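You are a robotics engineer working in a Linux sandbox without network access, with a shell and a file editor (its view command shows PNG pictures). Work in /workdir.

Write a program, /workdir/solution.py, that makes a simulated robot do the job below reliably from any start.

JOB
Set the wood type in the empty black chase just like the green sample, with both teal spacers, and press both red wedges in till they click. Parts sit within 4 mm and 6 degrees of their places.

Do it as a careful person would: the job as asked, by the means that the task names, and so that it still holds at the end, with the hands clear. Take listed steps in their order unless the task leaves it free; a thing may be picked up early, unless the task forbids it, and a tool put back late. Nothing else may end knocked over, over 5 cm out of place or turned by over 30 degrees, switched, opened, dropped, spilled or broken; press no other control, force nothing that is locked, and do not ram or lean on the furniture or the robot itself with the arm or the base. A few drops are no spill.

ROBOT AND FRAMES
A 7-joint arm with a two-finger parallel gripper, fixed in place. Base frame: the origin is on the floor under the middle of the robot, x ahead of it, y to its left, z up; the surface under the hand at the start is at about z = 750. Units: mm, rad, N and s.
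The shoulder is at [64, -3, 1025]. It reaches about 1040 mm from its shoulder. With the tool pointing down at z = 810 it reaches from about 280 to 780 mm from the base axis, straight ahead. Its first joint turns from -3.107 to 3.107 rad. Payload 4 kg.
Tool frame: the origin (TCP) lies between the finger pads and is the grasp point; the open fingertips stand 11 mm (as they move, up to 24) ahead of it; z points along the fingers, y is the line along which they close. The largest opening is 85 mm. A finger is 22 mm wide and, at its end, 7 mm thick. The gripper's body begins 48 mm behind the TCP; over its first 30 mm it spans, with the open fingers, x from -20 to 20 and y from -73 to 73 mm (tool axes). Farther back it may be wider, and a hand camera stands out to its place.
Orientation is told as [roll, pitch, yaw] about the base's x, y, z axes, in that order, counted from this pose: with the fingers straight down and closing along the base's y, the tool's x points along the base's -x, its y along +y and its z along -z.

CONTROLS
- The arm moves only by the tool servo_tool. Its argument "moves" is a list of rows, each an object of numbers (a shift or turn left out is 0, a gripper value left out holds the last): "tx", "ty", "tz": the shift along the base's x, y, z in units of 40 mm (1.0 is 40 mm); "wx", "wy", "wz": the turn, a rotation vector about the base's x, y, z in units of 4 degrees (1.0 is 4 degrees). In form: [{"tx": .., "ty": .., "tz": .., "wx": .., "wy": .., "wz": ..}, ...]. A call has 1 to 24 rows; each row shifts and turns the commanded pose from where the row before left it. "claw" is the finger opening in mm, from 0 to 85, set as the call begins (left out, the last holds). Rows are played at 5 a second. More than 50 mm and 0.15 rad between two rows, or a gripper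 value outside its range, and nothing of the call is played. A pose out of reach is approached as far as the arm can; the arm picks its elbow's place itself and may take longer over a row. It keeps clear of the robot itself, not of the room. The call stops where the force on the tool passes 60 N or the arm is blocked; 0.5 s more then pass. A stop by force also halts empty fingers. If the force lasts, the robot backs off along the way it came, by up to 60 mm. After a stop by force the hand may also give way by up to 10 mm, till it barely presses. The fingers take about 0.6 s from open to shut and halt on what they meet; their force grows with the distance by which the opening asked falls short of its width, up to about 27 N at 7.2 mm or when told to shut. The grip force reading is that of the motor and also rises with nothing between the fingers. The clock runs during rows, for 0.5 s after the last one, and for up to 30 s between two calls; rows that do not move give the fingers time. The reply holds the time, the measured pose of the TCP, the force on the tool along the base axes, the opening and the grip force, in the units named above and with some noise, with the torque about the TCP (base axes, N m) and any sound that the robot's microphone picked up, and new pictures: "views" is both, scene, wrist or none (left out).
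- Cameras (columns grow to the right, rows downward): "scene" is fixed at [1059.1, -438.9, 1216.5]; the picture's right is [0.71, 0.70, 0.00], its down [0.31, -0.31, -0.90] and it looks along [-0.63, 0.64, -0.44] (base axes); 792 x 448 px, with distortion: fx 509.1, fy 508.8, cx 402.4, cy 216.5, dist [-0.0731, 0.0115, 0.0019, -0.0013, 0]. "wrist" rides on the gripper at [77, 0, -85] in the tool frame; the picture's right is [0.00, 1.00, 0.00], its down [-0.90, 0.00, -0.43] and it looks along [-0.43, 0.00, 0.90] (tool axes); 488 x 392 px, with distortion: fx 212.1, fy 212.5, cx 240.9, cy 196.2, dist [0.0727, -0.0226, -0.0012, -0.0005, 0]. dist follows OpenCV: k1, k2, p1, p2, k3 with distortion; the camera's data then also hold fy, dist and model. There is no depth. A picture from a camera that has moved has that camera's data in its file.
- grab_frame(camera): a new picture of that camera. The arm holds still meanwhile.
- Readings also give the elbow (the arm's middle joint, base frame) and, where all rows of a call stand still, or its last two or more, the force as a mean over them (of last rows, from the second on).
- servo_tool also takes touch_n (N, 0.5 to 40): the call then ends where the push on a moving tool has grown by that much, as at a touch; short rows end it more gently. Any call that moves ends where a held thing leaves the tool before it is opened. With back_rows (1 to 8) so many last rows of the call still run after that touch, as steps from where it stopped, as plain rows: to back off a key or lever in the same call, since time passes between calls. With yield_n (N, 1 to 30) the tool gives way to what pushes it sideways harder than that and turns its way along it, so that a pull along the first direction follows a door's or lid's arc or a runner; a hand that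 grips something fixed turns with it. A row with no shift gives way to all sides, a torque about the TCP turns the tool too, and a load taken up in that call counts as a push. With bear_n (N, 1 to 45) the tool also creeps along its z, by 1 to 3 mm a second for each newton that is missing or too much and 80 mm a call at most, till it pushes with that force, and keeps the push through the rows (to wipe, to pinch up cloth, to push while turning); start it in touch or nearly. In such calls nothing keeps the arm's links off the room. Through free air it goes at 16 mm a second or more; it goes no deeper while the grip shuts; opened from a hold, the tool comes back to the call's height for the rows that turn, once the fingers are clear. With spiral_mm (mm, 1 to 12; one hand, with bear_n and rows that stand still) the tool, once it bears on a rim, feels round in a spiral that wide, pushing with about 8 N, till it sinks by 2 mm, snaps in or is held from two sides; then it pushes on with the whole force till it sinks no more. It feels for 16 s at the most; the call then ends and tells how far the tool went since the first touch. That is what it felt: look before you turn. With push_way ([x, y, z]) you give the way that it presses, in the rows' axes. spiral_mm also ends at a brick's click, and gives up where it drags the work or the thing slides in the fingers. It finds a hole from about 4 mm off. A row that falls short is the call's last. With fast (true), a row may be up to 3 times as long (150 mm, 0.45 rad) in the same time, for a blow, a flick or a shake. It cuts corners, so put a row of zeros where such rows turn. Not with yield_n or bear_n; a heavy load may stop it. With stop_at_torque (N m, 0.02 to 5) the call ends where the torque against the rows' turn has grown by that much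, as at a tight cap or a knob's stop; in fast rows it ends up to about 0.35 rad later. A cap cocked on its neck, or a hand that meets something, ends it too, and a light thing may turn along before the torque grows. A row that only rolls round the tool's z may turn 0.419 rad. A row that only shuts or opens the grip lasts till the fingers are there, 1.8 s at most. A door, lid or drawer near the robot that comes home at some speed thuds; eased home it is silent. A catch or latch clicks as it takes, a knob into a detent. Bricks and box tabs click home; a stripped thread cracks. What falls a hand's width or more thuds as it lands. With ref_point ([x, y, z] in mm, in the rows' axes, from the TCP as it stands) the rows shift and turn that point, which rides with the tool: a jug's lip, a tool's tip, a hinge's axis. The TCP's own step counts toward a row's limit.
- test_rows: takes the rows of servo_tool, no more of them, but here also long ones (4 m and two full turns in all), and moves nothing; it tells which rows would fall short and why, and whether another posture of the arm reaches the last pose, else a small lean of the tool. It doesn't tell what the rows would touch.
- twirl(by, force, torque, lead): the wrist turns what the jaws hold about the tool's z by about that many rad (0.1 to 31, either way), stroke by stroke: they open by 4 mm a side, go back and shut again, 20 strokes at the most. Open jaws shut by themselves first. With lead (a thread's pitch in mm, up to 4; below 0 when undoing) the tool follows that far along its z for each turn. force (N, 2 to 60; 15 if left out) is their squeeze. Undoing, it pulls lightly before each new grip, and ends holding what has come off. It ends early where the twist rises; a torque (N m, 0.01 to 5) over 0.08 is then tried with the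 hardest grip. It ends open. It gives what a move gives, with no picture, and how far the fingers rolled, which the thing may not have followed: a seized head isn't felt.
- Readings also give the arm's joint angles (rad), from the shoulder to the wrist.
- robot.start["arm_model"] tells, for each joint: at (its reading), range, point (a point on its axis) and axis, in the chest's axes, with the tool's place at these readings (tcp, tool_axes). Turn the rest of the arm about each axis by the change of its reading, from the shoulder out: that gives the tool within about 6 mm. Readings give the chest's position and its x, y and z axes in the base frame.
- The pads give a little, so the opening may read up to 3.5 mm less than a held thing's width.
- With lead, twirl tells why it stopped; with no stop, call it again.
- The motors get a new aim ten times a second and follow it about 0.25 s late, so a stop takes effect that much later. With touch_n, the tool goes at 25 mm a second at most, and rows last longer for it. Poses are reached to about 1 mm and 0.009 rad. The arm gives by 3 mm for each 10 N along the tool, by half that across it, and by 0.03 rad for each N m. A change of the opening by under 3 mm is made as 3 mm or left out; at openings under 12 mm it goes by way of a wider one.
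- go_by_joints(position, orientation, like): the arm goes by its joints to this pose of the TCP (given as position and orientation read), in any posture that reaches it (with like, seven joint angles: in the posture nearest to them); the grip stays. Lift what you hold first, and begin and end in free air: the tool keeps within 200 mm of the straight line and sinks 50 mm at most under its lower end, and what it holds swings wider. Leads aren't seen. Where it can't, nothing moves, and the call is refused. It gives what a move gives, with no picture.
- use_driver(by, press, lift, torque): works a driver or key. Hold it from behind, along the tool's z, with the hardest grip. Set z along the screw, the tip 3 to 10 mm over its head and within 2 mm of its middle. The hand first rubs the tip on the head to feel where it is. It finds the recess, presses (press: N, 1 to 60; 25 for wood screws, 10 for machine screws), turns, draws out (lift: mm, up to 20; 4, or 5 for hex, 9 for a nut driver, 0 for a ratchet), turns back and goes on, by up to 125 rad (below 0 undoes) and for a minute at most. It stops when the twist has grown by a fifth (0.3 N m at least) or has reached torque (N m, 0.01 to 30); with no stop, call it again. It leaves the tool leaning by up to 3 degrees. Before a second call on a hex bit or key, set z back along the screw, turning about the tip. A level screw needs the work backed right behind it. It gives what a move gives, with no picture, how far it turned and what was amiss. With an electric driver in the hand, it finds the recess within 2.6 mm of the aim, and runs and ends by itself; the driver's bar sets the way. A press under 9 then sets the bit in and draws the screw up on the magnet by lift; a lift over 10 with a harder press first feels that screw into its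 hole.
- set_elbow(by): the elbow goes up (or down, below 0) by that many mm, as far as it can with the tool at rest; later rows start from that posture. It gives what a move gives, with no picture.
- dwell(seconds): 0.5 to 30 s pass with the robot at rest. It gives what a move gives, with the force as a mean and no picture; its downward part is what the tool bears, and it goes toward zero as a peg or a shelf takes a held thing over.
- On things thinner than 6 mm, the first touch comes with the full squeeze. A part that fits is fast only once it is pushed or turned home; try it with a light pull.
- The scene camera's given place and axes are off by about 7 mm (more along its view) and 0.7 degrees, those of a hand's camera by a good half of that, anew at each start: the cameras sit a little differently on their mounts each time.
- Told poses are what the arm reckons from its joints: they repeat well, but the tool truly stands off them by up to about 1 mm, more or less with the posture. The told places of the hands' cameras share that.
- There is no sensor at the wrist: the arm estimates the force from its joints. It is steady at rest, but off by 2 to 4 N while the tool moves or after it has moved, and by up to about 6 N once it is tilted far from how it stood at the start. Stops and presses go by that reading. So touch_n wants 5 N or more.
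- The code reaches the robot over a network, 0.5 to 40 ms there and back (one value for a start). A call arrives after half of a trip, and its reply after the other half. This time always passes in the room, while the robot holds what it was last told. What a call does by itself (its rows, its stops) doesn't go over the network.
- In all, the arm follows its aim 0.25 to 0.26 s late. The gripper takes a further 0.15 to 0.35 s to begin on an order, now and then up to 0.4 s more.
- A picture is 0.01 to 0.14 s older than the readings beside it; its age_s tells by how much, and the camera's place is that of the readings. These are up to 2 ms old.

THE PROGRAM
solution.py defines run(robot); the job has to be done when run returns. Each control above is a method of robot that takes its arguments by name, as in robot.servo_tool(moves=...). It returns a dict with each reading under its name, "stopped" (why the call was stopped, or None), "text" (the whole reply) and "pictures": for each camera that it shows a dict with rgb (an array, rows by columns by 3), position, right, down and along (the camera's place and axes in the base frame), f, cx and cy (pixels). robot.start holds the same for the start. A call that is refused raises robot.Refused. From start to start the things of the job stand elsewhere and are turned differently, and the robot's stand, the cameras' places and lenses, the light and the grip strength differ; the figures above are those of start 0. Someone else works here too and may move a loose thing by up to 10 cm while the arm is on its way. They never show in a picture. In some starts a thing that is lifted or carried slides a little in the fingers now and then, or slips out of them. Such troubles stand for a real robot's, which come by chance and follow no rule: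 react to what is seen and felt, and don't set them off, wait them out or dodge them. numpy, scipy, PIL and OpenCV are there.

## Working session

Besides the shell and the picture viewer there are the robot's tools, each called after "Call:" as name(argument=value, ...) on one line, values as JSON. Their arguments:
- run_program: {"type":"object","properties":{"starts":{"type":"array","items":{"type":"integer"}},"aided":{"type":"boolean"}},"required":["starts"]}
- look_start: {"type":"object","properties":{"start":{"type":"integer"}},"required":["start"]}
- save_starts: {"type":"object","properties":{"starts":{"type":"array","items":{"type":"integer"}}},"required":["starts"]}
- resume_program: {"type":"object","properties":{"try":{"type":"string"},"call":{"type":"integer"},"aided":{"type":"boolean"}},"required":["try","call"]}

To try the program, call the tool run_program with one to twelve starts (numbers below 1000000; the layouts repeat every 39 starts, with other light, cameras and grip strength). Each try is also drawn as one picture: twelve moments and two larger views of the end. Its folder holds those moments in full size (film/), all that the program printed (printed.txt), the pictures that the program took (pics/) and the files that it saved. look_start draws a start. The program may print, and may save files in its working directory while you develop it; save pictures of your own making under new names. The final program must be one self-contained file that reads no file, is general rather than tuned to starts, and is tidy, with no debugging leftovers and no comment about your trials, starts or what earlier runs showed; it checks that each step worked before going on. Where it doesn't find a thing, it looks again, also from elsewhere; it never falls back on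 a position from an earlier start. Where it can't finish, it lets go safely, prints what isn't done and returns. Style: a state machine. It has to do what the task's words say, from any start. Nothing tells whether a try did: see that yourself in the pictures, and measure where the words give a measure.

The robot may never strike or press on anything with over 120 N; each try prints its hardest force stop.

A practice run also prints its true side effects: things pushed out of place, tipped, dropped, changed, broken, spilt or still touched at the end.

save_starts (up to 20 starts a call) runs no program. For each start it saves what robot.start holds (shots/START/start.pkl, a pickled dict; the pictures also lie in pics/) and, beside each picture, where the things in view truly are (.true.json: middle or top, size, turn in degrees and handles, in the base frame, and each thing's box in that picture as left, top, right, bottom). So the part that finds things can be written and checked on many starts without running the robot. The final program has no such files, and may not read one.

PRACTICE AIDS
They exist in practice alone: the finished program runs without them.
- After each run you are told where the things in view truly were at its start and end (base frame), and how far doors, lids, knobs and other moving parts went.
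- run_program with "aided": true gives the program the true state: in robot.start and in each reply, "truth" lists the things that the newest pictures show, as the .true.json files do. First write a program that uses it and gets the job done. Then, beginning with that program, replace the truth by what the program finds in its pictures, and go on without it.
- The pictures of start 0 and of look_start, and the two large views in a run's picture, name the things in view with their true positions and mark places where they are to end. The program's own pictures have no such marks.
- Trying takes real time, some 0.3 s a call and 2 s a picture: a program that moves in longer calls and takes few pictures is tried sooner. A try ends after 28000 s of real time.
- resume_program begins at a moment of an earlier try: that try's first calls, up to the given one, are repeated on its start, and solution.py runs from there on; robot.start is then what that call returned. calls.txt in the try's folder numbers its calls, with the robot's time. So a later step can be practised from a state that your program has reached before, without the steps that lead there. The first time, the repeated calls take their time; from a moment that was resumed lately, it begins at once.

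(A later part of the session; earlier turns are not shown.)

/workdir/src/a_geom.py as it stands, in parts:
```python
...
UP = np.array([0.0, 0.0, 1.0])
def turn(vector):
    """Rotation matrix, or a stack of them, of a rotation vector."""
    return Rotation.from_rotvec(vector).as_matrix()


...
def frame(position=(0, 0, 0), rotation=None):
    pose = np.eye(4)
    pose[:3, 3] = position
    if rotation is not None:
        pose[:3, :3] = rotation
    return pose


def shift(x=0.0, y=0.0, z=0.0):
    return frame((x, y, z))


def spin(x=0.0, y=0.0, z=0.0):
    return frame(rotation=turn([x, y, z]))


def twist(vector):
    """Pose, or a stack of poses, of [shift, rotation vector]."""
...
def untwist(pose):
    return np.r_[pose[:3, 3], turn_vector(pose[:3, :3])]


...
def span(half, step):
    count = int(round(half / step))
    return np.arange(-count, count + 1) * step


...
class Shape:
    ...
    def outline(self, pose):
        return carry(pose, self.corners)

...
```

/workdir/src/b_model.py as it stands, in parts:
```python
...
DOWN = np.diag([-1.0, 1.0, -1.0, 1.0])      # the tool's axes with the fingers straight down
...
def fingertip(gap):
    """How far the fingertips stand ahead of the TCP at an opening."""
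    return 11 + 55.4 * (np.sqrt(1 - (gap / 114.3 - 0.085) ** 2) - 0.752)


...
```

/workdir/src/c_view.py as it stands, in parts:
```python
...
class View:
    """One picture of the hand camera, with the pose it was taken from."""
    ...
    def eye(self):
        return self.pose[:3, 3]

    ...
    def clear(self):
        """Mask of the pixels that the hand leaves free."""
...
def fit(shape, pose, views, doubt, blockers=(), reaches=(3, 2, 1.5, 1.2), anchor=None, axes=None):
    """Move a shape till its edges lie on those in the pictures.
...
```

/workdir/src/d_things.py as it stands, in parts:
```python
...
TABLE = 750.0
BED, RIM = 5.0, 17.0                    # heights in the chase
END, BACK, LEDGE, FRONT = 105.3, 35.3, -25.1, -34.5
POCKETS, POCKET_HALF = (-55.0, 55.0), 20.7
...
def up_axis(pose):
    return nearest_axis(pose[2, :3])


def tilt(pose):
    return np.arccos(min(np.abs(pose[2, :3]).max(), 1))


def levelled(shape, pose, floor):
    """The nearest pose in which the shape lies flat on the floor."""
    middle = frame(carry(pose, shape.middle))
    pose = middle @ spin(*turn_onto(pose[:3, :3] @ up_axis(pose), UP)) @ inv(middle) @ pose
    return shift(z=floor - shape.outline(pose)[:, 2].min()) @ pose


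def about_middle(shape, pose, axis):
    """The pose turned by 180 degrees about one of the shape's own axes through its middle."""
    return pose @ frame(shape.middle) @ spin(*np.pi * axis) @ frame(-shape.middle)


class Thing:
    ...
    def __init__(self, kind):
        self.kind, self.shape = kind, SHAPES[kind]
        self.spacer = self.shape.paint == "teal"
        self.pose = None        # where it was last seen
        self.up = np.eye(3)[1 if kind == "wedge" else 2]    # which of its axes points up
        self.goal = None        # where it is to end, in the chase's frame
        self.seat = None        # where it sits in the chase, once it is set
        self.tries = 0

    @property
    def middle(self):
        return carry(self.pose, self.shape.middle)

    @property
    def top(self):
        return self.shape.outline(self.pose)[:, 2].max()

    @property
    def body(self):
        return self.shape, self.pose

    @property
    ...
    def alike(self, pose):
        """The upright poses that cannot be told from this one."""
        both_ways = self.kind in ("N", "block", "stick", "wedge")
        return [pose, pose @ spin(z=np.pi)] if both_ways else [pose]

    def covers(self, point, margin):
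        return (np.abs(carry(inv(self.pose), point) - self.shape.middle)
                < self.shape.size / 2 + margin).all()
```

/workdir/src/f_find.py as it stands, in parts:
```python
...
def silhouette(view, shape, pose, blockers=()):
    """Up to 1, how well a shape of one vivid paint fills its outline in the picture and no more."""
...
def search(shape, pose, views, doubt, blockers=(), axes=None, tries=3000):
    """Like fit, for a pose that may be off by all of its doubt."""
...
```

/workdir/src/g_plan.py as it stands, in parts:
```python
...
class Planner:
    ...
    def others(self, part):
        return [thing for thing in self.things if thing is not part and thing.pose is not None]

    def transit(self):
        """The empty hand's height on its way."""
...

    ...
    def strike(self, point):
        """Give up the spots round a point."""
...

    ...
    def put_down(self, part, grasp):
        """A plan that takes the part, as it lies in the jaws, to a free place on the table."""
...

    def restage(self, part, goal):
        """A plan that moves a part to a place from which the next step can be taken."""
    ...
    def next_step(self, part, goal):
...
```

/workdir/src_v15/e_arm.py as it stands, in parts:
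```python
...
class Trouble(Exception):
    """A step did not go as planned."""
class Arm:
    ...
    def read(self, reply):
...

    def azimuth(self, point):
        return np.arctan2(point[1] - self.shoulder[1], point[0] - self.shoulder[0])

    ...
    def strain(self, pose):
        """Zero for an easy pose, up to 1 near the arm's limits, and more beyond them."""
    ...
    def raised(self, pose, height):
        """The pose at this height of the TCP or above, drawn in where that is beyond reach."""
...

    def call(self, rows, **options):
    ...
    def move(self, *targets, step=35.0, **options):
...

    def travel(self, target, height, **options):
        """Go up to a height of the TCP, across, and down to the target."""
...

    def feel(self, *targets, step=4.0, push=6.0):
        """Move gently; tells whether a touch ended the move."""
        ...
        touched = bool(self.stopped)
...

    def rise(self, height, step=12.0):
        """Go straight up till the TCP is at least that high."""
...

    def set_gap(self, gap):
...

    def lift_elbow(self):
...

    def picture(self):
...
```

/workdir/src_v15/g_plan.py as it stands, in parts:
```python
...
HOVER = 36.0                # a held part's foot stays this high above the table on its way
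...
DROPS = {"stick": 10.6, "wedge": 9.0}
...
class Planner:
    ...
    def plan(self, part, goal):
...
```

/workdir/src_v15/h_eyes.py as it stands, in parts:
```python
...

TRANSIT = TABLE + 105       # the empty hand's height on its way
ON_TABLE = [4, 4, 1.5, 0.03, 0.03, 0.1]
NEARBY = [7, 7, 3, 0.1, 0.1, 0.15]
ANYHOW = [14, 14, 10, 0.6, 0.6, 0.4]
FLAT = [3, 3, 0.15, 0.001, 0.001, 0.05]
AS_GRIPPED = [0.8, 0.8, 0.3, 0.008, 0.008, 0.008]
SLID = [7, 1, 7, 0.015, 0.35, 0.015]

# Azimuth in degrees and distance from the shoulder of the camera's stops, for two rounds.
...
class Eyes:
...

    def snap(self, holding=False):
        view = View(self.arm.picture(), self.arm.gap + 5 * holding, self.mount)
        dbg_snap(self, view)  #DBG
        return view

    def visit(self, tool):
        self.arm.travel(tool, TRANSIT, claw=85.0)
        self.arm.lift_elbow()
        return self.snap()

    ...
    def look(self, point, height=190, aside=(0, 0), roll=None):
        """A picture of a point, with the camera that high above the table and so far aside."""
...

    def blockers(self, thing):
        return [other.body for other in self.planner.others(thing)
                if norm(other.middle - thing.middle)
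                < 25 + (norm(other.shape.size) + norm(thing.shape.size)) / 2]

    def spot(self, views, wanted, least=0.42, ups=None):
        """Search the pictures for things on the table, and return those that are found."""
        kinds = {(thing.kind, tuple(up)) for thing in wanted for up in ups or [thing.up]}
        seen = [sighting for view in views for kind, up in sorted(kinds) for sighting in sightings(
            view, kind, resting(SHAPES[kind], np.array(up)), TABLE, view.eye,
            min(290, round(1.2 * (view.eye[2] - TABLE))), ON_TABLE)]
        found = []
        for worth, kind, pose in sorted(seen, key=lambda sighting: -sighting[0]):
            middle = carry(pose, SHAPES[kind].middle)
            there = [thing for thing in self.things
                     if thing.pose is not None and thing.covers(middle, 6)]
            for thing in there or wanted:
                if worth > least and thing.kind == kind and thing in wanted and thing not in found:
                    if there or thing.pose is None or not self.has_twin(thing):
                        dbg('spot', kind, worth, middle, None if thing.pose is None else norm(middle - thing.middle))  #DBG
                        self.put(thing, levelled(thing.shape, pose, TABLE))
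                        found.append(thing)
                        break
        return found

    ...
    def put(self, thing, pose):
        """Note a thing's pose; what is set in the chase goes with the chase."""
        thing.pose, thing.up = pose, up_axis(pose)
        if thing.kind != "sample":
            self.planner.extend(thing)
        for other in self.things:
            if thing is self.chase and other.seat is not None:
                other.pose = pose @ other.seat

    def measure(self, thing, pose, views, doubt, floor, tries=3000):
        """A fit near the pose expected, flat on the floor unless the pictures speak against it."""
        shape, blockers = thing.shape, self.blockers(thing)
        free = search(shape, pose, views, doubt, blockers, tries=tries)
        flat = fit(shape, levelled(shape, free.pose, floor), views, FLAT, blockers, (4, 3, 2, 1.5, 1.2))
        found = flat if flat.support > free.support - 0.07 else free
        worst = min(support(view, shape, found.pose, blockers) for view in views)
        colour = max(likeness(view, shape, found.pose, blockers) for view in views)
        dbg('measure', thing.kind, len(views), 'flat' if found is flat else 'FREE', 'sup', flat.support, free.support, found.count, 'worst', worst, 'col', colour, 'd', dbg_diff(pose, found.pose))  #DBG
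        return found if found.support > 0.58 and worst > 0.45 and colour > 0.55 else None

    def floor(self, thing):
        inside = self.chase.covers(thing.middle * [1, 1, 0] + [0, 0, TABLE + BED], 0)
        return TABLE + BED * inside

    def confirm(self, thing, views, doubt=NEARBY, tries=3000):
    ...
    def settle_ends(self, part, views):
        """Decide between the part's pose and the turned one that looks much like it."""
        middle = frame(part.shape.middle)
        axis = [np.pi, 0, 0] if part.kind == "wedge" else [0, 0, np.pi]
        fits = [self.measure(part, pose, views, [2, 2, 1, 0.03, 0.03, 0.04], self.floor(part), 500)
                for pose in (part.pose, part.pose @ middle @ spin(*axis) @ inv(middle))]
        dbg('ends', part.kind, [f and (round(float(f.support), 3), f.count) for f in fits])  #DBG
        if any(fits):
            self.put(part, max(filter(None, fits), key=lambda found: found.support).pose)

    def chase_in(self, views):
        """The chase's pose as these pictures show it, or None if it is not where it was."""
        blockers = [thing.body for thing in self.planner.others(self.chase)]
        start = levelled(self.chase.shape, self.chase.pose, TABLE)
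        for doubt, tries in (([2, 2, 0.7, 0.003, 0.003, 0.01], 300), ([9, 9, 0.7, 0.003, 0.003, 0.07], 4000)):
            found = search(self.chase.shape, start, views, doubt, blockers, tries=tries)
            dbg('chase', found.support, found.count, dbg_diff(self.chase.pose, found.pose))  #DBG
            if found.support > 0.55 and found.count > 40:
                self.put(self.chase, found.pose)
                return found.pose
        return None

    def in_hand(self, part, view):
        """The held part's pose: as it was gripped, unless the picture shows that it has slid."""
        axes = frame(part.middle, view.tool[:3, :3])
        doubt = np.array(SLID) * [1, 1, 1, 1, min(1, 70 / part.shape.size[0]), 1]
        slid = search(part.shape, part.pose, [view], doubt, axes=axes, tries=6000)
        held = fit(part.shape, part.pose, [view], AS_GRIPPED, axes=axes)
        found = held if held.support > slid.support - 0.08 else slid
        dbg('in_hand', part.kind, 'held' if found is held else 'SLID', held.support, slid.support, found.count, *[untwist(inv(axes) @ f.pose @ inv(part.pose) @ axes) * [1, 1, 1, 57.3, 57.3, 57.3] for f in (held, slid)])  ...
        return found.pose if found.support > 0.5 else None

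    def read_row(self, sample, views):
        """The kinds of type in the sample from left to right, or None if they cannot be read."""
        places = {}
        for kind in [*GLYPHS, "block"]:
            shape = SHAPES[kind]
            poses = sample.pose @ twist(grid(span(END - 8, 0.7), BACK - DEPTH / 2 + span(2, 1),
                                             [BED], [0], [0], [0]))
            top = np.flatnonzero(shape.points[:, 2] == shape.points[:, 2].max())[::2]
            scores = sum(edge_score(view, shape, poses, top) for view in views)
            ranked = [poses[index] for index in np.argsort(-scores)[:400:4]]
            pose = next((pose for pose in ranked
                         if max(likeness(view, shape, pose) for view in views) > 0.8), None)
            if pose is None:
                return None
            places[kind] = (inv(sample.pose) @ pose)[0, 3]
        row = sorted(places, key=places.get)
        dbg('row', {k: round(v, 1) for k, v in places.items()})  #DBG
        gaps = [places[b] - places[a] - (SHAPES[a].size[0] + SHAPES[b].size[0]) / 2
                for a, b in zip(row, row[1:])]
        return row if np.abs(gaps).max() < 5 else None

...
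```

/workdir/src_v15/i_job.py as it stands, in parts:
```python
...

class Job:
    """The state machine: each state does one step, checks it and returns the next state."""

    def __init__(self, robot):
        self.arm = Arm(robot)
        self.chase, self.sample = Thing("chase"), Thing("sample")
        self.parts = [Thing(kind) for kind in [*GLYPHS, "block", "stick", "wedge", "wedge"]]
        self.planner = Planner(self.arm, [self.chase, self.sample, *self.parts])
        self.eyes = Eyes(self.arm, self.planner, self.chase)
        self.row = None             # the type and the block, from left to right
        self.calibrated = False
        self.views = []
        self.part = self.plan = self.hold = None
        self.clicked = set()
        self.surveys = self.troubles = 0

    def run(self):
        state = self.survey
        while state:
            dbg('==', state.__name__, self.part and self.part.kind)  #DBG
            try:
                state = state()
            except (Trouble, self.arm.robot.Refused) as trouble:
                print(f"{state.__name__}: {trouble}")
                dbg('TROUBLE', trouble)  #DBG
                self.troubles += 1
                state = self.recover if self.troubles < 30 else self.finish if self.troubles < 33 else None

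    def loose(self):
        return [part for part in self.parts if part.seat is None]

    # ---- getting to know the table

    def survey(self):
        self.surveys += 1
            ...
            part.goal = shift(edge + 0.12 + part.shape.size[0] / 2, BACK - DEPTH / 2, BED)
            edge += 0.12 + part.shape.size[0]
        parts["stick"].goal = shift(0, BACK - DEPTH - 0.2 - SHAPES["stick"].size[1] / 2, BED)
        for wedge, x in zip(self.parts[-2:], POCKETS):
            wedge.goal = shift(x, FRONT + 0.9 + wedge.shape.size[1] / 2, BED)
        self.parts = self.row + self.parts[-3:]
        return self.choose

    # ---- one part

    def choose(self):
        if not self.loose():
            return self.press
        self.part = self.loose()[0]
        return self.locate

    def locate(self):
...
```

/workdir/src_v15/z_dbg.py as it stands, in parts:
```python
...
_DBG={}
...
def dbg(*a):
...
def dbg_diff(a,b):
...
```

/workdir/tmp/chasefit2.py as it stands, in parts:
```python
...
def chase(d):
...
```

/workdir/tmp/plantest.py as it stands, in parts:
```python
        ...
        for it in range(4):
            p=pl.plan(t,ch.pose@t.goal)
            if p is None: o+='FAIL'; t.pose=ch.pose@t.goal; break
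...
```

```bash
cd /workdir && python - <<'E'
def sub(f,a,b):
    s=open('src/'+f).read(); assert s.count(a)==1,(f,a,s.count(a)); open('src/'+f,'w').write(s.replace(a,b))
sub('e_arm.py','''    def azimuth(self, point):''','''    @property
    def holding(self):
        return self.aim == 0 and self.gap > 3

    def azimuth(self, point):''')
s=open('src/h_eyes.py').read()
s=s.replace('''TRANSIT = TABLE + 105       # the empty hand's height on its way
''','''# How far a pose may be off: three shifts and three turns.
''').replace('''AS_GRIPPED = [0.8, 0.8, 0.3, 0.008, 0.008, 0.008]
SLID = [7, 1, 7, 0.015, 0.35, 0.015]
''','''IN_JAWS = [1, 1, 0.7, 0.01, 0.02, 0.01]
''')
s=s.replace('''    def snap(self, holding=False):
        view = View(self.arm.picture(), self.arm.gap + 5 * holding, self.mount)''','''    def snap(self):
        view = View(self.arm.picture(), self.arm.gap + 5 * self.arm.holding, self.mount)''')
s=s.replace('self.arm.travel(tool, TRANSIT, claw=85.0)','self.arm.travel(tool, self.planner.transit(), claw=85.0)')
s=s.replace('''    def blockers(self, thing):
        return [other.body for other in self.planner.others(thing)
                if norm(other.middle - thing.middle)
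                < 25 + (norm(other.shape.size) + norm(thing.shape.size)) / 2]
''','''    def circle(self, point):
        """Pictures of a point from above and from three sides."""
        ways = self.arm.azimuth(point) + np.radians([-60, 180, 60])
        return [self.look(point, 220)] + [self.look(point, 190, 100 * turn(way * UP)[:2, 0])
                                          for way in ways]

    def blockers(self, thing, pose):
        middle = carry(pose, thing.shape.middle)
        return [other.body for other in self.planner.others(thing)
                if norm(other.middle - middle) < 25 + other.shape.radius + thing.shape.radius]
''')
s=s.replace('shape, blockers = thing.shape, self.blockers(thing)','shape, blockers = thing.shape, self.blockers(thing, pose)')
s=s.replace('''        thing.pose, thing.up = pose, up_axis(pose)
''','''        if thing.spacer and up_axis(pose)[2] < 0:
            pose = about_middle(thing.shape, pose, np.eye(3)[0])
        thing.pose, thing.up = pose, up_axis(pose)
''')
s=s.replace('''        middle = frame(part.shape.middle)
        axis = [np.pi, 0, 0] if part.kind == "wedge" else [0, 0, np.pi]
        fits = [self.measure(part, pose, views, [2, 2, 1, 0.03, 0.03, 0.04], self.floor(part), 500)
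                for pose in (part.pose, part.pose @ middle @ spin(*axis) @ inv(middle))]
''','''        turned = about_middle(part.shape, part.pose, np.eye(3)[0 if part.kind == "wedge" else 2])
        fits = [self.measure(part, pose, views, [2, 2, 1, 0.03, 0.03, 0.04], self.floor(part), 500)
                for pose in (part.pose, turned)]
''')
s=s.replace('''    def floor(self, thing):
        inside = self.chase.covers(thing.middle * [1, 1, 0] + [0, 0, TABLE + BED], 0)
        return TABLE + BED * inside
''','''    def over_chase(self, thing, margin):
        return self.chase.covers(np.r_[thing.middle[:2], TABLE + BED], margin)

    def floor(self, thing):
        return TABLE + BED * self.over_chase(thing, 0)
''')
i=s.index('    def in_hand('); j=s.index('    def read_row(')
s=s[:i]+'''    def in_hand(self, part, view):
        """The held part's pose: about as it was gripped, unless the picture shows it has slid."""
        axes = frame(part.middle, view.tool[:3, :3])
        lever = max(1, part.shape.radius / 35)
        doubt = np.array(IN_JAWS) / [1, 1, 1, 1, lever, 1]
        rivals = []
        for sink, along, pitch in product((0, 3, 6, 10), (0, -2.5, 2.5), (0, -0.12, 0.12)):
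            slide = shift(z=-sink) @ axes @ twist([along, 0, 0, 0, pitch / lever, 0]) @ inv(axes)
            found = fit(part.shape, slide @ part.pose, [view], doubt, reaches=(3.5, 2, 1.5, 1.2),
                        axes=axes)
            slide = untwist(inv(axes) @ found.pose @ inv(part.pose) @ axes)
            cost = 0.015 * norm(slide[:3]) + 0.8 * lever * abs(slide[4])
            rivals.append((found.support + silhouette(view, part.shape, found.pose) / 2 - cost, found))
        found = max(rivals, key=lambda rival: rival[0])[1]
        dbg('in_hand', part.kind, found.support, silhouette(view, part.shape, found.pose), found.count, untwist(inv(axes) @ found.pose @ inv(part.pose) @ axes) * [1, 1, 1, 57.3, 57.3, 57.3])  #DBG
        return found.pose if found.support > 0.5 else None

    def hunt(self, part, views, centre):
        """Search round a point for a part that may lie on any face, tilted or on top of others."""
        last, part.pose = part.pose, None
        found = self.spot(views, [part], 0.3, part.faces)
        if not found:
            part.pose = last
        return self.confirm(part, views, ANYHOW, 30000)

'''+s[j:]
s=s.replace('''        """Search the pictures for things on the table, and return those that are found."""
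        kinds = {(thing.kind, tuple(up)) for thing in wanted for up in ups or [thing.up]}''','''        """Search the pictures for things on the table, and return those that are found."""
        kinds = {(thing.kind, tuple(up)) for thing in wanted for up in ups or [thing.up]}''')
open('src/h_eyes.py','w').write(s)

s=open('src/i_job.py').read()
i=s.index('    # ---- one part')
head=s[:i]
head=head.replace('''        self.clicked = set()
        self.surveys = self.troubles = 0
''','''        self.clicked = set()
        self.unsure = False         # whether what is in the chase needs another look
        self.surveys = self.troubles = self.fumbles = 0
''')
a=head.index('    def run(self):'); b=head.index('    def loose(self):')
head=head[:a]+'''    def run(self):
        state = self.survey
        while state:
            dbg('==', state.__name__, self.part and self.part.kind)  #DBG
            try:
                state = state()
            except (Trouble, self.arm.robot.Refused) as trouble:
                print(f"{state.__name__}: {trouble}")
                dbg('TROUBLE', trouble)  #DBG
                self.troubles += 1
                if state == self.finish:
                    break
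                state = self.recover if self.troubles < 40 else self.finish
        left = [f"set the {part.kind}" for part in self.loose()]
        left += ["press a wedge home"] * (2 - len(self.clicked))
        print("Not done: " + ", ".join(left) + "." if left else "Done.")

'''+head[b:]
body='''    # ---- finding one part

    def choose(self):
        """Take the parts in their order, but first clear the chase of any that lie astray in it."""
        loose = self.loose()
        astray = [part for part in loose if self.eyes.over_chase(part, 8)]
        if self.unsure and not astray:
            return self.review
        if not loose:
            return self.press
        self.part = astray[-1] if astray else loose[0]
        return self.locate

    def locate(self):
        part = self.part
        self.views = [self.eyes.look(part.middle, 170 + part.top - TABLE)]
        if not self.eyes.confirm(part, self.views) or tilt(part.pose) > 0.15:
            return self.seek
        self.eyes.spot(self.views, [other for other in self.loose() if other is not part], 0.55)
        if part.kind == "wedge":
            self.views += [self.eyes.look(part.middle, 150, part.pose[:2, 0] * side)
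                           for side in (-90, 90)]
            if not self.eyes.confirm(part, self.views):
                return self.seek
        return self.plan_step

    def seek(self):
        """The part does not lie as expected: look round that place, then all over the table."""
        part = self.part
        part.tries += 1
        if part.tries > TRIES:
            return self.finish
        centre = part.middle
        self.views = self.eyes.circle(centre)
        if not self.eyes.hunt(part, self.views, centre):
            return self.survey
        return self.seek if norm((part.middle - centre)[:2]) > 60 else self.plan_step

    def plan_step(self):
        part = self.part
        part.tries += 1
        if part.tries > TRIES:
            return self.finish
        if part.kind in ("wedge", "S"):
            self.eyes.settle_ends(part, self.views)
        goal, due = self.chase.pose @ part.goal, part is self.loose()[0]
        if due and self.misfit(part, part.pose)[0] < 8 and self.seated([part], self.views):
            return self.choose
        self.plan = due and self.planner.next_step(part, goal) or self.planner.restage(part, goal)
        if not self.plan:
            raise Trouble(f"there is no way to take the {part.kind}")
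        dbg('plan', self.plan.cost, self.plan.final, self.plan.opening, untwist(self.plan.grasp.pick @ DOWN) * [1, 1, 1, 57.3, 57.3, 57.3], untwist(self.plan.target) * [1, 1, 1, 57.3, 57.3, 57.3])  #DBG
        return self.approach

    # ---- moving it

    def approach(self):
        """Bring the open jaws over the part, and see that it is still there."""
        part = self.part
        tool = part.pose @ self.plan.grasp.pick
        self.arm.travel(self.arm.raised(tool, self.clear_of(part, tool)), self.planner.transit(),
                        claw=float(self.plan.opening))
        self.arm.lift_elbow()
        views = self.views + [self.eyes.snap()]
        return self.grip if self.eyes.confirm(part, views, [2, 2, 2, 0.05, 0.05, 0.05]) else self.seek

    def clear_of(self, part, tool):
        """The height of the TCP at which fingers that were at this pose are well above the part."""
        return max(tool[2, 3] + 45, part.top + 45)

    def grip(self):
        part, grasp = self.part, self.plan.grasp
        tool = part.pose @ grasp.pick
        near = shift(*14 * part.pose[:3, :3] @ up_axis(part.pose)) @ tool
        self.arm.move(shift(z=10) @ near)
        touched = self.arm.feel(near, tool) if tilt(part.pose) > 0.15 else self.arm.feel(tool)
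        if touched and self.arm.pose[2, 3] > tool[2, 3] + 1.5:
            raise Trouble(f"the fingers met something beside the {part.kind}")
        self.arm.set_gap(0)
        dbg('grip', self.arm.gap, dbg_diff(tool, self.arm.pose), self.arm.force)  #DBG
        if abs(self.arm.gap - grasp.width + 0.5) > 1.8 + 0.02 * grasp.width:
            raise Trouble(f"the jaws did not get the {part.kind}")
        self.hold, self.fumbles = grasp.hold, 0
        return self.carry

    def held(self):
        self.part.pose = self.arm.pose @ inv(self.hold)
        return self.part.pose

    def over(self, pose, height):
        """The tool's pose with the held part over a pose, and its foot at that height."""
        return shift(z=height - self.part.shape.outline(pose)[:, 2].min()) @ pose @ self.hold

    def target(self):
        """Where the held part is to be set down."""
        if not self.plan.final:
            return self.plan.target
        return min(self.part.alike(self.chase.pose @ self.part.goal),
                   key=lambda pose: norm(pose[:3, :3] - self.plan.target[:3, :3]))

    def carry(self):
        part, start, target = self.part, self.held(), self.target()
        clearance = self.planner.clearance(part, target)
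        height = max(self.over(pose, clearance)[2, 3] for pose in (start, target))
        self.arm.rise(height)
        if self.arm.stopped:
            raise Trouble(f"the {part.kind} did not come up ({self.arm.stopped})")
        dbg_drop(self, self.arm.raised(self.over(target, TABLE + HOVER), height))  #DBG
        self.arm.travel(self.arm.raised(self.over(target, TABLE + HOVER), 0), height, step=25.0)
        return self.inspect

    def inspect(self):
        """See how the part lies in the jaws, and where the chase is under it."""
        part, view = self.part, self.eyes.snap()
        self.held()
        dbg_hold(self)  #DBG
        pose = self.eyes.in_hand(part, view)
        if pose is not None:
            part.pose, self.hold = pose, inv(pose) @ self.arm.pose
        if not self.plan.final:
            return self.set_down
        if pose is None:
            raise Trouble(f"the {part.kind} is not seen in the jaws")
        if not self.eyes.chase_in([view]):
            raise Trouble("the chase is not where it was")
        return self.insert

    def set_down(self):
        part, target = self.part, self.target()
        self.arm.feel(shift(z=-1) @ target @ self.hold, step=3.0)
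        dbg('set_down', dbg_diff(target, self.held()), self.arm.stopped, self.arm.force)  #DBG
        if part.shape.outline(self.held())[:, 2].min() > TABLE + 8 and self.fumbles < 3:
            self.planner.strike(part.middle)
            raise Trouble(f"the {part.kind} did not get down to the table")
        self.release()
        self.eyes.put(part, levelled(part.shape, part.pose, TABLE))
        return self.choose

    def release(self):
        self.held()
        self.hold = None
        self.arm.set_gap(self.arm.gap + 7)
        self.arm.rise(self.clear_of(self.part, self.arm.pose))

    # ---- setting it

    def way_in(self, drop):
        """The part's poses on its way in, as offsets from its goal along the chase's axes.

        Type goes down a little off its neighbour and the back wall, and slides up to both. The
        stick and the wedges have little room lengthwise: they go in with one end first.
        """
        part, rim = self.part, RIM - BED
        if part not in self.row:
            half = part.shape.size[0] / 2
            dip, aside, wall = (5, -1.8, END) if part.kind == "stick" else (3, 0, POCKET_HALF)
            way = [(2.5, -3.5, HOVER - BED - 2), (2.5, -3.5, rim + dip + 1.5),
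                   (2.5, aside, rim + dip + 1.5), (2.5, aside, rim + 0.8),
                   (half - wall + 0.2, aside, rim + 0.8)]
            return ([shift(*step) @ spin(y=-dip / half) for step in way]
                    + [shift((half - wall) / 2, aside, drop), shift(0, 0, drop)])
        before = self.row[self.row.index(part) - 1]
        aside = 2.5 if part is self.row[0] else 2.5 + max(0, before.seat[0, 3] - before.goal[0, 3])
        way = [shift(aside, -2.5, HOVER - BED)]
        if part is self.row[-1]:
            way += [shift(x, -2.5, rim + 2.5) for x in (aside, 0)]
            aside = 0.7
        return way + [shift(aside, -2.5, drop), shift(0, 0, drop)]

    def insert(self):
        part, target = self.part, self.target()
        drop = self.planner.drop(part, self.plan.grasp._replace(hold=self.hold), target)
        dbg('drop', drop)  #DBG
        if drop > DROPS.get(part.kind, 3.5) + 1.5 or self.arm.strain(target @ self.hold) > 1.2:
            raise Trouble(f"the {part.kind} lies badly in the jaws")
        goal = self.chase.pose @ part.goal
        first, *way = [goal @ step @ inv(goal) @ target @ self.hold
                       for step in self.way_in(max(drop, 1.0))]
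        self.arm.move(first)
        for tool in way:
            touched = self.arm.feel(tool, step=3.0)
            dbg('leg', dbg_diff(target, self.held()), dbg_diff(tool, self.arm.pose)[:3], self.arm.stopped, self.arm.force)  #DBG
            if touched and self.arm.pose[2, 3] > max(tool[2, 3], way[-1][2, 3] + 2) + 1.5:
                raise Trouble(f"the {part.kind} met something on its way in")
        self.release()
        return self.verify

    def misfit(self, part, pose):
        """How far the part's farthest corner is from its place at this pose, and that seat."""
        goal = part.shape.outline(part.goal)
        return min(((norm(part.shape.outline(seat) - goal, axis=1).max(), seat)
                    for seat in part.alike(inv(self.chase.pose) @ pose)), key=lambda pair: pair[0])

    def seated(self, parts, views):
        """Those of the parts that the pictures show in their places; their seats are noted."""
        if not self.eyes.chase_in(views):
            return []
        good = []
        for part in parts:
            proud = part.kind == "wedge" and part not in self.clicked
            goal = self.chase.pose @ part.goal @ shift(z=proud)
            found = self.eyes.measure(part, goal, views, IN_CHASE, goal[2, 3])
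            off, seat = self.misfit(part, found.pose) if found else (np.inf, None)
            dbg('seat', part.kind, off, seat is not None and dbg_diff(part.goal, seat))  #DBG
            if off < 5.5:
                part.seat, part.pose = seat, self.chase.pose @ seat
                good.append(part)
        return good

    def verify(self):
        part = self.part
        part.pose = self.target()
        self.unsure |= part in (self.row[-1], self.parts[-1])
        return self.choose if self.seated([part], [self.eyes.snap()]) else self.seek

    def review(self):
        """Find the chase anew, and see that all that has been set is still in its place."""
        view = self.eyes.look(self.chase.middle, 220)
        if not self.eyes.chase_in([view]):
            if not self.eyes.spot([view, self.eyes.look(self.chase.middle, 320)], [self.chase], 0.3):
                raise Trouble("the chase is not to be seen")
            view = self.eyes.look(self.chase.middle, 220)
            if not self.eyes.chase_in([view]):
                raise Trouble("the chase is not seen well")
        doubtful = [part for part in self.parts if part.seat is not None]
        for way in (None, 0, 1):
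            if doubtful:
                if way is not None:
                    view = self.eyes.look(doubtful[0].middle, 180, -50 * self.chase.pose[:2, way])
                good = self.seated(doubtful, [view])
                doubtful = [part for part in doubtful if part not in good]
        if doubtful:
            for part in self.parts[self.parts.index(doubtful[0]):]:
                part.seat = None
        self.unsure = False
        return self.finish if self.clicked and doubtful else self.choose

    # ---- locking up

    def press(self):
        """Press a wedge with the shut fingers till it clicks."""
        wedges = [wedge for wedge in self.parts[-2:]
                  if wedge not in self.clicked and wedge.presses < 3]
        if not wedges:
            return self.finish
        wedge = wedges[0]
        wedge.presses += 1
        top = self.chase.pose @ wedge.goal @ shift(z=wedge.shape.size[2])
        tools = [top @ spin(z=yaw) @ DOWN @ spin(y=lean)
                 @ shift(z=-fingertip(0) - 11 * abs(np.sin(lean)))
                 for lean in span(0.27, 0.09) for yaw in (0, np.pi)]
        tool = min(tools, key=lambda tool: self.planner.strain(tool) + 4 * tilt(tool))
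        self.arm.travel(shift(z=22) @ tool, self.planner.transit(), claw=0.0)
        self.arm.feel(shift(z=-1) @ tool)
        dbg('touch', dbg_diff(tool, self.arm.pose), self.arm.stopped, self.arm.force, self.arm.clicked)  #DBG
        for _ in range(16):
            if self.arm.clicked or self.arm.force[2] > 42:
                break
            self.arm.call([np.r_[-2 * UP, 0, 0, 0]])
            dbg('press', dbg_diff(tool, self.arm.pose), self.arm.stopped, self.arm.force, self.arm.clicked)  #DBG
        if self.arm.clicked:
            self.clicked.add(wedge)
        self.arm.rise(self.planner.transit())
        if wedge not in self.clicked:
            raise Trouble("the wedge did not click")
        return self.review if len(self.clicked) == 2 else self.press

    # ---- when a step fails, and the end

    def recover(self):
        """Try once more with what the hand holds, then put it down; or look for what it lost."""
        part = self.part
        self.unsure = True
        self.arm.set_gap(self.arm.aim)
        if self.hold is not None:
            self.held()
            if self.arm.holding:
                self.fumbles += 1
                if self.fumbles > 1 or not self.plan.final:
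                    grasp = self.plan.grasp._replace(hold=self.hold)
                    self.plan = self.planner.put_down(part, grasp) or self.plan
                return self.carry
            self.hold = None
            self.eyes.put(part, levelled(part.shape, part.pose, TABLE))
        elif self.arm.holding:
            self.arm.set_gap(min(85, self.arm.gap + 7))
        self.arm.rise(self.planner.transit())
        if not self.row:
            return self.survey
        return self.seek if part in self.loose() else self.choose

    def finish(self):
        """Set down what the hand may hold, and draw the hand clear."""
        if self.hold is not None:
            self.arm.feel(self.over(self.held(), TABLE))
            self.release()
        self.arm.rise(self.planner.transit())


def run(robot):
    Job(robot).run()
'''
s=head+body
s=s.replace('''the job

class Job:''','''the job

TRIES = 20                  # searches and grasps that one part may take


class Job:''')
open('src/i_job.py','w').write(s)
sub('d_things.py','        self.tries = 0\n','        self.tries = self.presses = 0\n')
sub('h_eyes.py','FLAT = [','IN_CHASE = [3, 3, 0.5, 0.02, 0.01, 0.07]\nFLAT = [')
s=open('src/h_eyes.py').read()
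i=s.index('    def chase_in('); j=s.index('    def in_hand(')
s=s[:i]+'''    def chase_in(self, views):
        """Whether these pictures show the chase about where it was; its pose is noted."""
        blockers = [thing.body for thing in self.planner.others(self.chase)]
        start = levelled(self.chase.shape, self.chase.pose, TABLE)
        for far, turned, tries in ((2, 0.01, 300), (9, 0.07, 4000)):
            found = search(self.chase.shape, start, views, [far, far, 0.7, 0.003, 0.003, turned],
                           blockers, tries=tries)
            dbg('chase', found.support, found.count, dbg_diff(self.chase.pose, found.pose))  #DBG
            if found.support > 0.55 and found.count > 40:
                self.put(self.chase, found.pose)
                return True
        return False

'''+s[j:]
open('src/h_eyes.py','w').write(s)
E
cat >> src/z_dbg.py <<'E'
FORCE_P=0.0
def dbg_hold(job):
    with open('holds.pkl','ab') as f: _pk.dump((_DBG['n'],job.part.kind,job.part.pose),f)
def dbg_drop(job,end):
    rng=_DBG.setdefault('rng',np.random.default_rng(int(abs(job.chase.pose[0,3])*1000)))
    done=_DBG.setdefault('dropped',[])
    if done.count(job.part)<1 and rng.random()<FORCE_P:
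        done.append(job.part)
        rows=job.arm.rows([end],25.0)[:-2]; n=len(rows)
        k=max(0,n-2-int(rng.integers(0,4))) if rng.random()<0.75 else int(rng.integers(0,n))
        if k: job.arm.call(rows[:k])
        job.arm.call(rows[k:k+4],claw=job.arm.gap+8)
        job.arm.aim=0.0
        raise Trouble('forced drop')
E
sed -i 's/^FORCE_P=.*/FORCE_P=0.8/' src/z_dbg.py; ./mk.sh; sed -i 's/p=pl.plan(t,ch.pose@t.goal)/p=pl.next_step(t,ch.pose@t.goal) or pl.restage(t,ch.pose@t.goal)/' tmp/plantest.py; (python tmp/plantest.py $(seq 0 2 38) > tmp/p0.txt 2>&1 & python tmp/plantest.py $(seq 1 2 38) > tmp/p1.txt 2>&1; wait); sort -n tmp/p0.txt tmp/p1.txt | cut -c1-150
```

```text
0 S:. N:. E:. D:. R:. A:. G:. bl:. st:. we:F40.. we:R10.F49.. 3s
1 S:. N:. E:. D:. R:. A:. G:. bl:5. st:. we:R10.F40.. we:R.F40.. 14s
2 S:. N:. E:. D:. R:. A:. G:. bl:R20.. st:. we:F40.. we:R.F44.. 10s
3 S:. N:. E:. D:. R:. A:15. G:. bl:. st:. we:R.F40.. we:F40.. 3s
4 S:. N:. E:5. D:. R:. A:. G:. bl:. st:. we:R5.F40.. we:F40.. 8s
5 S:. N:. E:. D:. R:. A:. G:. bl:. st:. we:F49.. we:F40.. 1s
6 S:. N:. E:. D:. R:. A:. G:. bl:. st:. we:F40.. we:R.F40.. 4s
7 S:. N:. E:R.. D:R.. R:. A:. G:. bl:. st:. we:R5.F40.. we:R.F49.. 10s
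8 S:. N:. E:. D:. R:. A:. G:. bl:20. st:. we:F40.. we:F49.. 1s
9 S:. N:. E:. D:. R:. A:. G:. bl:. st:. we:R.F49.. we:R.F49.. 3s
10 S:. N:. E:. D:. R:. A:. G:. bl:5. st:. we:R.F44.. we:F49.. 4s
11 S:. N:. E:. D:. R:. A:. G:. bl:. st:. we:F40.. we:R.F40.. 4s
12 S:. N:. E:. D:. R:. A:. G:. bl:. st:. we:R.F40.5. we:F40.. 3s
13 S:. N:. E:. D:. R:. A:. G:. bl:. st:. we:R.F44.. we:R.F49.. 4s
14 S:. N:. E:. D:. R:. A:. G:. bl:. st:. we:F40.. we:F40.. 1s
15 S:. N:. E:. D:. R:. A:. G:. bl:10. st:. we:R15.F40.. we:R.F40.. 13s
16 S:. N:. E:. D:. R:5. A:10. G:15. bl:R25.20. st:. we:R25.F40.. we:R10.F40.. 12s
17 S:. N:. E:. D:. R:. A:. G:. bl:. st:. we:R10.F40.. we:R20.F40.. 13s
18 S:. N:. E:. D:. R:. A:. G:. bl:. st:. we:F40.. we:F40.. 1s
19 S:. N:. E:. D:. R:. A:. G:. bl:15. st:. we:R10.F40.. we:F49.. 2s
20 S:. N:. E:. D:. R:. A:. G:. bl:5. st:. we:R15.F40.. we:R.F44.. 4s
21 S:. N:. E:. D:. R:. A:. G:. bl:. st:. we:R.F44.. we:R.F44.. 6s
22 S:. N:. E:. D:. R:. A:. G:. bl:. st:. we:R.F40.. we:R5.F40.. 6s
23 S:. N:. E:. D:. R:. A:. G:. bl:. st:. we:F40.. we:F49.. 1s
24 S:. N:. E:. D:. R:. A:. G:. bl:R15.. st:. we:F40.. we:R.F40.. 4s
25 S:. N:. E:. D:. R:. A:. G:. bl:5. st:. we:F49.. we:R.F40.. 3s
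26 S:. N:. E:. D:. R:. A:. G:. bl:. st:. we:R.F44.. we:R.F44.. 13s
27 S:. N:. E:. D:. R:. A:. G:. bl:. st:. we:R.F44.. we:R5.F44.. 5s
28 S:. N:. E:. D:10. R:. A:. G:. bl:. st:. we:R.F40.. we:R.F40.. 5s
29 S:. N:. E:. D:. R:. A:. G:. bl:. st:. we:F40.. we:F40.. 1s
30 S:. N:. E:. D:. R:. A:. G:. bl:. st:. we:R10.F40.. we:F40.. 3s
31 S:. N:. E:. D:. R:. A:. G:. bl:. st:10. we:F40.. we:R10.F40.. 3s
32 S:o11. N:. E:. D:. R:. A:. G:. bl:. st:. we:R.F40.. we:R.F40.. 5s
33 S:. N:. E:. D:. R:. A:. G:. bl:. st:. we:R.F40.. we:R10.F40.. 4s
34 S:. N:. E:. D:5. R:. A:R5.. G:. bl:5. st:5. we:R.F40.. we:R15.F40.. 21s
35 S:. N:. E:. D:. R:. A:. G:. bl:. st:. we:F40.. we:R10.F40.. 3s
36 S:. N:. E:. D:. R:. A:. G:. bl:. st:. we:R.F40.. we:R.F40.. 6s
37 S:. N:. E:. D:. R:. A:. G:. bl:. st:. we:F40.. we:R.F40.. 4s
38 S:. N:. E:. D:. R:. A:. G:. bl:20. st:. we:F49.. we:R15.F40.. 4s
```

Call:
run_program(starts=[80,84,82,87])

```text
start 80: the program ran to its end; ended at 776 s after 362 calls; force stops 0; side effects: none; picture: runs/016_start80/film.png
truly, at the start (base frame, mm): black chase middle [574.0, 278.0, 758.0], turned -63.0 degrees; letter d block middle [486.0, 422.0, 762.0], turned -34.0 degrees; letter g block middle [361.0, 368.0, 762.0], turned -29.0 degrees; letter s block middle [285.0, 518.0, 762.0], turned -111.0 degrees; letter a block middle [300.0, 388.0, 762.0], turned -132.0 degrees; letter n block middle [194.0, 613.0, 762.0], turned 4.0 degrees; letter e block middle [415.0, 237.0, 762.0], turned 170.0 degrees; letter r block middle [206.0, 436.0, 762.0], turned -152.0 degrees; spacing block middle [845.0, 156.0, 760.0], turned 130.0 degrees; spacing stick middle [713.0, -26.0, 760.0], turned 108.0 degrees; red wedge middle [475.0, 194.0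, 756.0], turned 145.0 degrees; red wedge middle [750.0, 136.0, 756.0], turned -173.0 degrees; wooden paste brush middle [558.0, 502.0, 758.0], turned -43.0 degrees; red flat brush middle [724.0, 357.0, 758.0], turned -41.0 degrees; grey cover board middle [668.0, 527.0, 754.0], turned -42.0 degrees
truly, at the end (base frame, mm): black chase middle [574.0, 278.0, 758.0], turned -63.0 degrees; letter d block middle [486.0, 422.0, 762.0], turned -34.0 degrees; letter g block middle [361.0, 368.0, 762.0], turned -29.0 degrees; letter s block middle [544.0, 367.0, 767.0], turned -64.0 degrees; letter a block middle [300.0, 388.0, 762.0], turned -132.0 degrees; letter n block middle [557.0, 343.0, 767.0], turned 116.0 degrees; letter e block middle [545.0, 308.0, 774.0], turned -83.0 degrees; letter r block middle [206.0, 436.0, 762.0], turned -152.0 degrees; spacing block middle [845.0, 156.0, 760.0], turned 130.0 degrees; spacing stick middle [713.0, -26.0, 760.0], turned 108.0 degrees; red wedge middle [475.0, 194.0, 756.0], turned 145.0 degrees; red wedge middle [750.0, 136.0, 756.0], turned -173.0 degrees; left table drawer middle [373.0, 515.0, 658.0], slid to 0.0 (shut 0.0, open 320.0); bone folder middle [431.0, 644.0, 756.0], turned -37.0 degrees; blue glued book block middle [101.0, 681.0, 786.0], turned 48.0 degrees; rubber stamp middle [254.0, 743.0, 789.0], turned -45.0 degrees
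truly, parts that move: right table drawer slides from 0 (shut) to 320 (open) mm: 0 at the start, 0 to 0 on the way, 0 at the end; left table drawer slides from 0 (shut) to 320 (open) mm: 0 at the start, 0 to 0 on the way, 0 at the end
carry: forced drop
carry: forced drop
grip: the jaws did not get the E
grip: the jaws did not get the E
survey: row 18 steps farther than a row can; nothing moved
Not done: set the E, set the D, set the R, set the A, set the G, set the block, set the stick, set the wedge, set the wedge, press a wedge home, press a wedge home.

start 84: the program ran to its end; ended at 766 s after 336 calls; force stops 0; side effects: none; picture: runs/016_start84/film.png
truly, at the start (base frame, mm): black chase middle [609.0, 264.0, 758.0], turned -23.0 degrees; letter d block middle [460.0, 466.0, 762.0], turned -15.0 degrees; letter g block middle [290.0, 518.0, 762.0], turned 91.0 degrees; letter s block middle [485.0, 204.0, 762.0], turned -156.0 degrees; letter a block middle [254.0, 423.0, 762.0], turned -175.0 degrees; letter n block middle [461.0, 376.0, 762.0], turned -47.0 degrees; letter e block middle [349.0, 469.0, 762.0], turned -165.0 degrees; letter r block middle [531.0, 121.0, 762.0], turned -170.0 degrees; spacing block middle [656.0, -52.0, 760.0], turned -128.0 degrees; spacing stick middle [731.0, -59.0, 760.0], turned -53.0 degrees; red wedge middle [771.0, 103.0, 756.0], turned -116.0 degrees; red wedge middle [713.0, 130.0, 756.0], turned 69.0 degrees; blue glued book block middle [172.0, 610.0, 786.0], turned 48.0 degrees; rust glued book block middle [169.0, 608.0, 762.0], turned 45.0 degrees; rubber stamp middle [325.0, 672.0, 789.0], turned -45.0 degrees; bone folder middle [501.0, 573.0, 756.0], turned -37.0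 degrees
truly, at the end (base frame, mm): black chase middle [609.0, 264.0, 758.0], turned -23.0 degrees; letter d block middle [460.0, 466.0, 762.0], turned -15.0 degrees; letter g block middle [290.0, 518.0, 762.0], turned 91.0 degrees; letter s block middle [532.0, 300.0, 767.0], turned -31.0 degrees; letter a block middle [254.0, 423.0, 762.0], turned -175.0 degrees; letter n block middle [461.0, 376.0, 762.0], turned -47.0 degrees; letter e block middle [349.0, 469.0, 762.0], turned -165.0 degrees; letter r block middle [531.0, 121.0, 762.0], turned -170.0 degrees; spacing block middle [656.0, -52.0, 760.0], turned -128.0 degrees; spacing stick middle [731.0, -59.0, 760.0], turned -53.0 degrees; red wedge middle [771.0, 103.0, 756.0], turned -116.0 degrees; red wedge middle [713.0, 130.0, 756.0], turned 69.0 degrees; journal front cover middle [342.0, 871.0, 767.0], turned to 88.7 degrees (shut 90.0, open 0.0); cream journal page middle [341.0, 873.0, 762.0], turned to 88.9 degrees (shut 89.0, open 5.0); lilac journal page middle [341.0, 873.0, 759.0], turned to 89.2 degrees (shut 89.0, open 7.0); blue journal middle [287.0, 926.0, 759.0], turned 135.0 degrees
truly, parts that move: right table drawer slides from 0 (shut) to 320 (open) mm: 0 at the start, 0 to 0 on the way, 0 at the end; left table drawer slides from 0 (shut) to 320 (open) mm: 0 at the start, 0 to 0 on the way, 0 at the end; journal front cover turns from 90 (shut) to 0 (open) degrees: 88.7 at the start, 88.7 to 88.7 on the way, 88.7 at the end; lilac journal page turns from 89 (shut) to 7 (open) degrees: 89.2 at the start, 89.2 to 89.2 on the way, 89.2 at the end; peach journal page turns from 90 (shut) to 9 (open) degrees: 89.4 at the start, 89.4 to 89.4 on the way, 89.4 at the end; journal back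 cover turns from 90 (shut) to 180 (open) degrees: 89.7 at the start, 89.7 to 89.7 on the way, 89.7 at the end; cream journal page turns from 89 (shut) to 5 (open) degrees: 88.9 at the start, 88.9 to 88.9 on the way, 88.9 at the end
carry: forced drop
Not done: set the S, set the N, set the E, set the D, set the R, set the A, set the G, set the block, set the stick, set the wedge, set the wedge, press a wedge home, press a wedge home.

start 82: the program ran to its end; ended at 699 s after 327 calls; force stops 0; side effects: none; picture: runs/016_start82/film.png
truly, at the start (base frame, mm): black chase middle [491.0, 314.0, 758.0], turned 170.0 degrees; letter d block middle [401.0, 519.0, 762.0], turned 128.0 degrees; letter g block middle [382.0, 449.0, 762.0], turned -60.0 degrees; letter s block middle [327.0, 392.0, 762.0], turned 89.0 degrees; letter a block middle [279.0, 571.0, 762.0], turned -178.0 degrees; letter n block middle [190.0, 624.0, 762.0], turned -16.0 degrees; letter e block middle [331.0, 652.0, 764.0], turned 119.0 degrees; letter r block middle [240.0, 396.0, 762.0], turned -51.0 degrees; spacing block middle [664.0, 213.0, 760.0], turned 178.0 degrees; spacing stick middle [693.0, -11.0, 760.0], turned -67.0 degrees; red wedge middle [771.0, 149.0, 756.0], turned 45.0 degrees; red wedge middle [611.0, 150.0, 756.0], turned 44.0 degrees; wooden paste brush middle [558.0, 502.0, 758.0], turned -43.0 degrees; left table drawer middle [373.0, 515.0, 658.0], slid to 0.0 (shut 0.0, open 320.0)
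truly, at the end (base frame, mm): black chase middle [491.0, 314.0, 758.0], turned 170.0 degrees; letter d block middle [401.0, 519.0, 762.0], turned 128.0 degrees; letter g block middle [382.0, 449.0, 762.0], turned -60.0 degrees; letter s block middle [541.0, 299.0, 767.0], turned 158.0 degrees; letter a block middle [279.0, 571.0, 762.0], turned -178.0 degrees; letter n block middle [190.0, 624.0, 762.0], turned -16.0 degrees; letter e block middle [331.0, 652.0, 764.0], turned 119.0 degrees; letter r block middle [240.0, 396.0, 762.0], turned -51.0 degrees; spacing block middle [664.0, 213.0, 760.0], turned 178.0 degrees; spacing stick middle [693.0, -11.0, 760.0], turned -67.0 degrees; red wedge middle [771.0, 149.0, 756.0], turned 45.0 degrees; red wedge middle [611.0, 150.0, 756.0], turned 44.0 degrees; journal front cover middle [271.0, 942.0, 767.0], turned to 88.7 degrees (shut 90.0, open 0.0); cream journal page middle [270.0, 943.0, 762.0], turned to 88.9 degrees (shut 89.0, open 5.0); lilac journal page middle [270.0, 943.0, 759.0], turned to 89.2 degrees (shut 89.0, open 7.0); peach journal page middle [270.0, 943.0, 756.0], turned to 89.4 degrees (shut 90.0, open 9.0)
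truly, parts that move: left table drawer slides from 0 (shut) to 320 (open) mm: 0 at the start, 0 to 0 on the way, 0 at the end; right table drawer slides from 0 (shut) to 320 (open) mm: 0 at the start, 0 to 0 on the way, 0 at the end; journal front cover turns from 90 (shut) to 0 (open) degrees: 88.7 at the start, 88.7 to 88.7 on the way, 88.7 at the end; cream journal page turns from 89 (shut) to 5 (open) degrees: 88.9 at the start, 88.9 to 88.9 on the way, 88.9 at the end; lilac journal page turns from 89 (shut) to 7 (open) degrees: 89.2 at the start, 89.2 to 89.2 on the way, 89.2 at the end; peach journal page turns from 90 (shut) to 9 (open) degrees: 89.4 at the start, 89.4 to 89.4 on the way, 89.4 at the end
carry: forced drop
Not done: set the S, set the N, set the E, set the D, set the R, set the A, set the G, set the block, set the stick, set the wedge, set the wedge, press a wedge home, press a wedge home.

start 87: the program ran to its end; ended at 721 s after 333 calls; force stops 0; side effects: none; picture: runs/016_start87/film.png
truly, at the start (base frame, mm): black chase middle [532.0, 244.0, 758.0], turned -39.0 degrees; letter d block middle [356.0, 433.0, 762.0], turned 126.0 degrees; letter g block middle [173.0, 439.0, 762.0], turned 62.0 degrees; letter s block middle [524.0, 387.0, 762.0], turned 57.0 degrees; letter a block middle [249.0, 387.0, 762.0], turned 112.0 degrees; letter n block middle [372.0, 321.0, 762.0], turned -131.0 degrees; letter e block middle [440.0, 449.0, 762.0], turned 162.0 degrees; letter r block middle [412.0, 366.0, 762.0], turned -74.0 degrees; spacing block middle [699.0, 120.0, 760.0], turned -6.0 degrees; spacing stick middle [711.0, -114.0, 760.0], turned 144.0 degrees; red wedge middle [638.0, 58.0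, 756.0], turned -103.0 degrees; red wedge middle [717.0, 211.0, 756.0], turned -165.0 degrees; wooden paste brush middle [558.0, 431.0, 758.0], turned -43.0 degrees; red flat brush middle [724.0, 286.0, 758.0], turned -41.0 degrees
truly, at the end (base frame, mm): black chase middle [532.0, 244.0, 758.0], turned -39.0 degrees; letter d block middle [356.0, 433.0, 762.0], turned 126.0 degrees; letter g block middle [173.0, 439.0, 762.0], turned 62.0 degrees; letter s block middle [473.0, 310.0, 773.0], turned -24.0 degrees; letter a block middle [249.0, 387.0, 762.0], turned 112.0 degrees; letter n block middle [372.0, 321.0, 762.0], turned -131.0 degrees; letter e block middle [440.0, 449.0, 762.0], turned 162.0 degrees; letter r block middle [412.0, 366.0, 762.0], turned -74.0 degrees; spacing block middle [699.0, 120.0, 760.0], turned -6.0 degrees; spacing stick middle [711.0, -114.0, 760.0], turned 144.0 degrees; red wedge middle [638.0, 58.0, 756.0], turned -103.0 degrees; red wedge middle [717.0, 211.0, 756.0], turned -165.0 degrees; blue glued book block middle [101.0, 610.0, 786.0], turned 48.0 degrees; rust glued book block middle [99.0, 608.0, 762.0], turned 45.0 degrees; rubber stamp middle [254.0, 672.0, 789.0], turned -45.0 degrees; index card middle [166.0, 732.0, 750.0], turned -45.0 degrees
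truly, parts that move: right table drawer slides from 0 (shut) to 320 (open) mm: 0 at the start, 0 to 0 on the way, 0 at the end; journal front cover turns from 90 (shut) to 0 (open) degrees: 88.7 at the start, 88.7 to 88.7 on the way, 88.7 at the end; cream journal page turns from 89 (shut) to 5 (open) degrees: 88.9 at the start, 88.9 to 88.9 on the way, 88.9 at the end; lilac journal page turns from 89 (shut) to 7 (open) degrees: 89.2 at the start, 89.2 to 89.2 on the way, 89.2 at the end
carry: forced drop
Not done: set the S, set the N, set the E, set the D, set the R, set the A, set the G, set the block, set the stick, set the wedge, set the wedge, press a wedge home, press a wedge home.
```

```bash
cd /workdir && sed -n '/forced drop/,$p' runs/016_start84/debug.txt | head -16 | cut -c1-140; for s in 80 82 84 87; do grep -A3 "^== seek" runs/016_start$s/debug.txt | grep snap | awk '{printf "%s ",$2}' | cut -c1-60; echo; done; grep -B6 "steps farther" runs/016_start80/debug.txt | cut -c1-100; grep -n -B1 -A1 "row 18\|refused" runs/016_start80/calls.txt | cut -c1-200 | head
```

```text
TROUBLE forced drop
== recover S
== seek S
snap 20 cpu 19.39
snap 21 cpu 19.41
snap 22 cpu 19.44
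snap 23 cpu 19.47
spot S 0.36 [482.8 357.9 761.0] None
measure S 4 FREE sup 0.57 0.67 482 worst 0.59 col 0.76 d [3.4 1.9 21.9 1.5 7.0 -3.2]
== seek S
snap 24 cpu 25.22
snap 25 cpu 25.24
snap 26 cpu 25.26
snap 27 cpu 25.29
spot S 0.43 [374.4 162.9 761.9] None
measure S 4 FREE sup 0.37 0.48 418 worst 0.00 col 1.00 d [9.3 0.5 -1.3 2.6 -2.4 -1.3]
24 25 26 34 35 36 61 62 63 78 79 80 104 105 106 121 122 123 

20 21 22 45 46 47 60 61 62 85 86 87 102 103 104 127 128 129 

20 21 22 24 25 26 51 52 53 67 68 69 93 94 95 109 110 111 135

20 21 22 46 47 48 50 51 52 65 66 67 91 92 93 106 107 108 131

snap 122 cpu 161.24
snap 123 cpu 161.27
snap 124 cpu 161.30
spot E 0.46 [-201.9 794.9 760.1] None
measure E 4 flat sup 0.46 0.50 700 worst 0.00 col 1.00 d [0.0 -0.4 -0.2 -0.7 -0.0 0.0]
== survey E
TROUBLE row 18 steps farther than a row can; nothing moved
```

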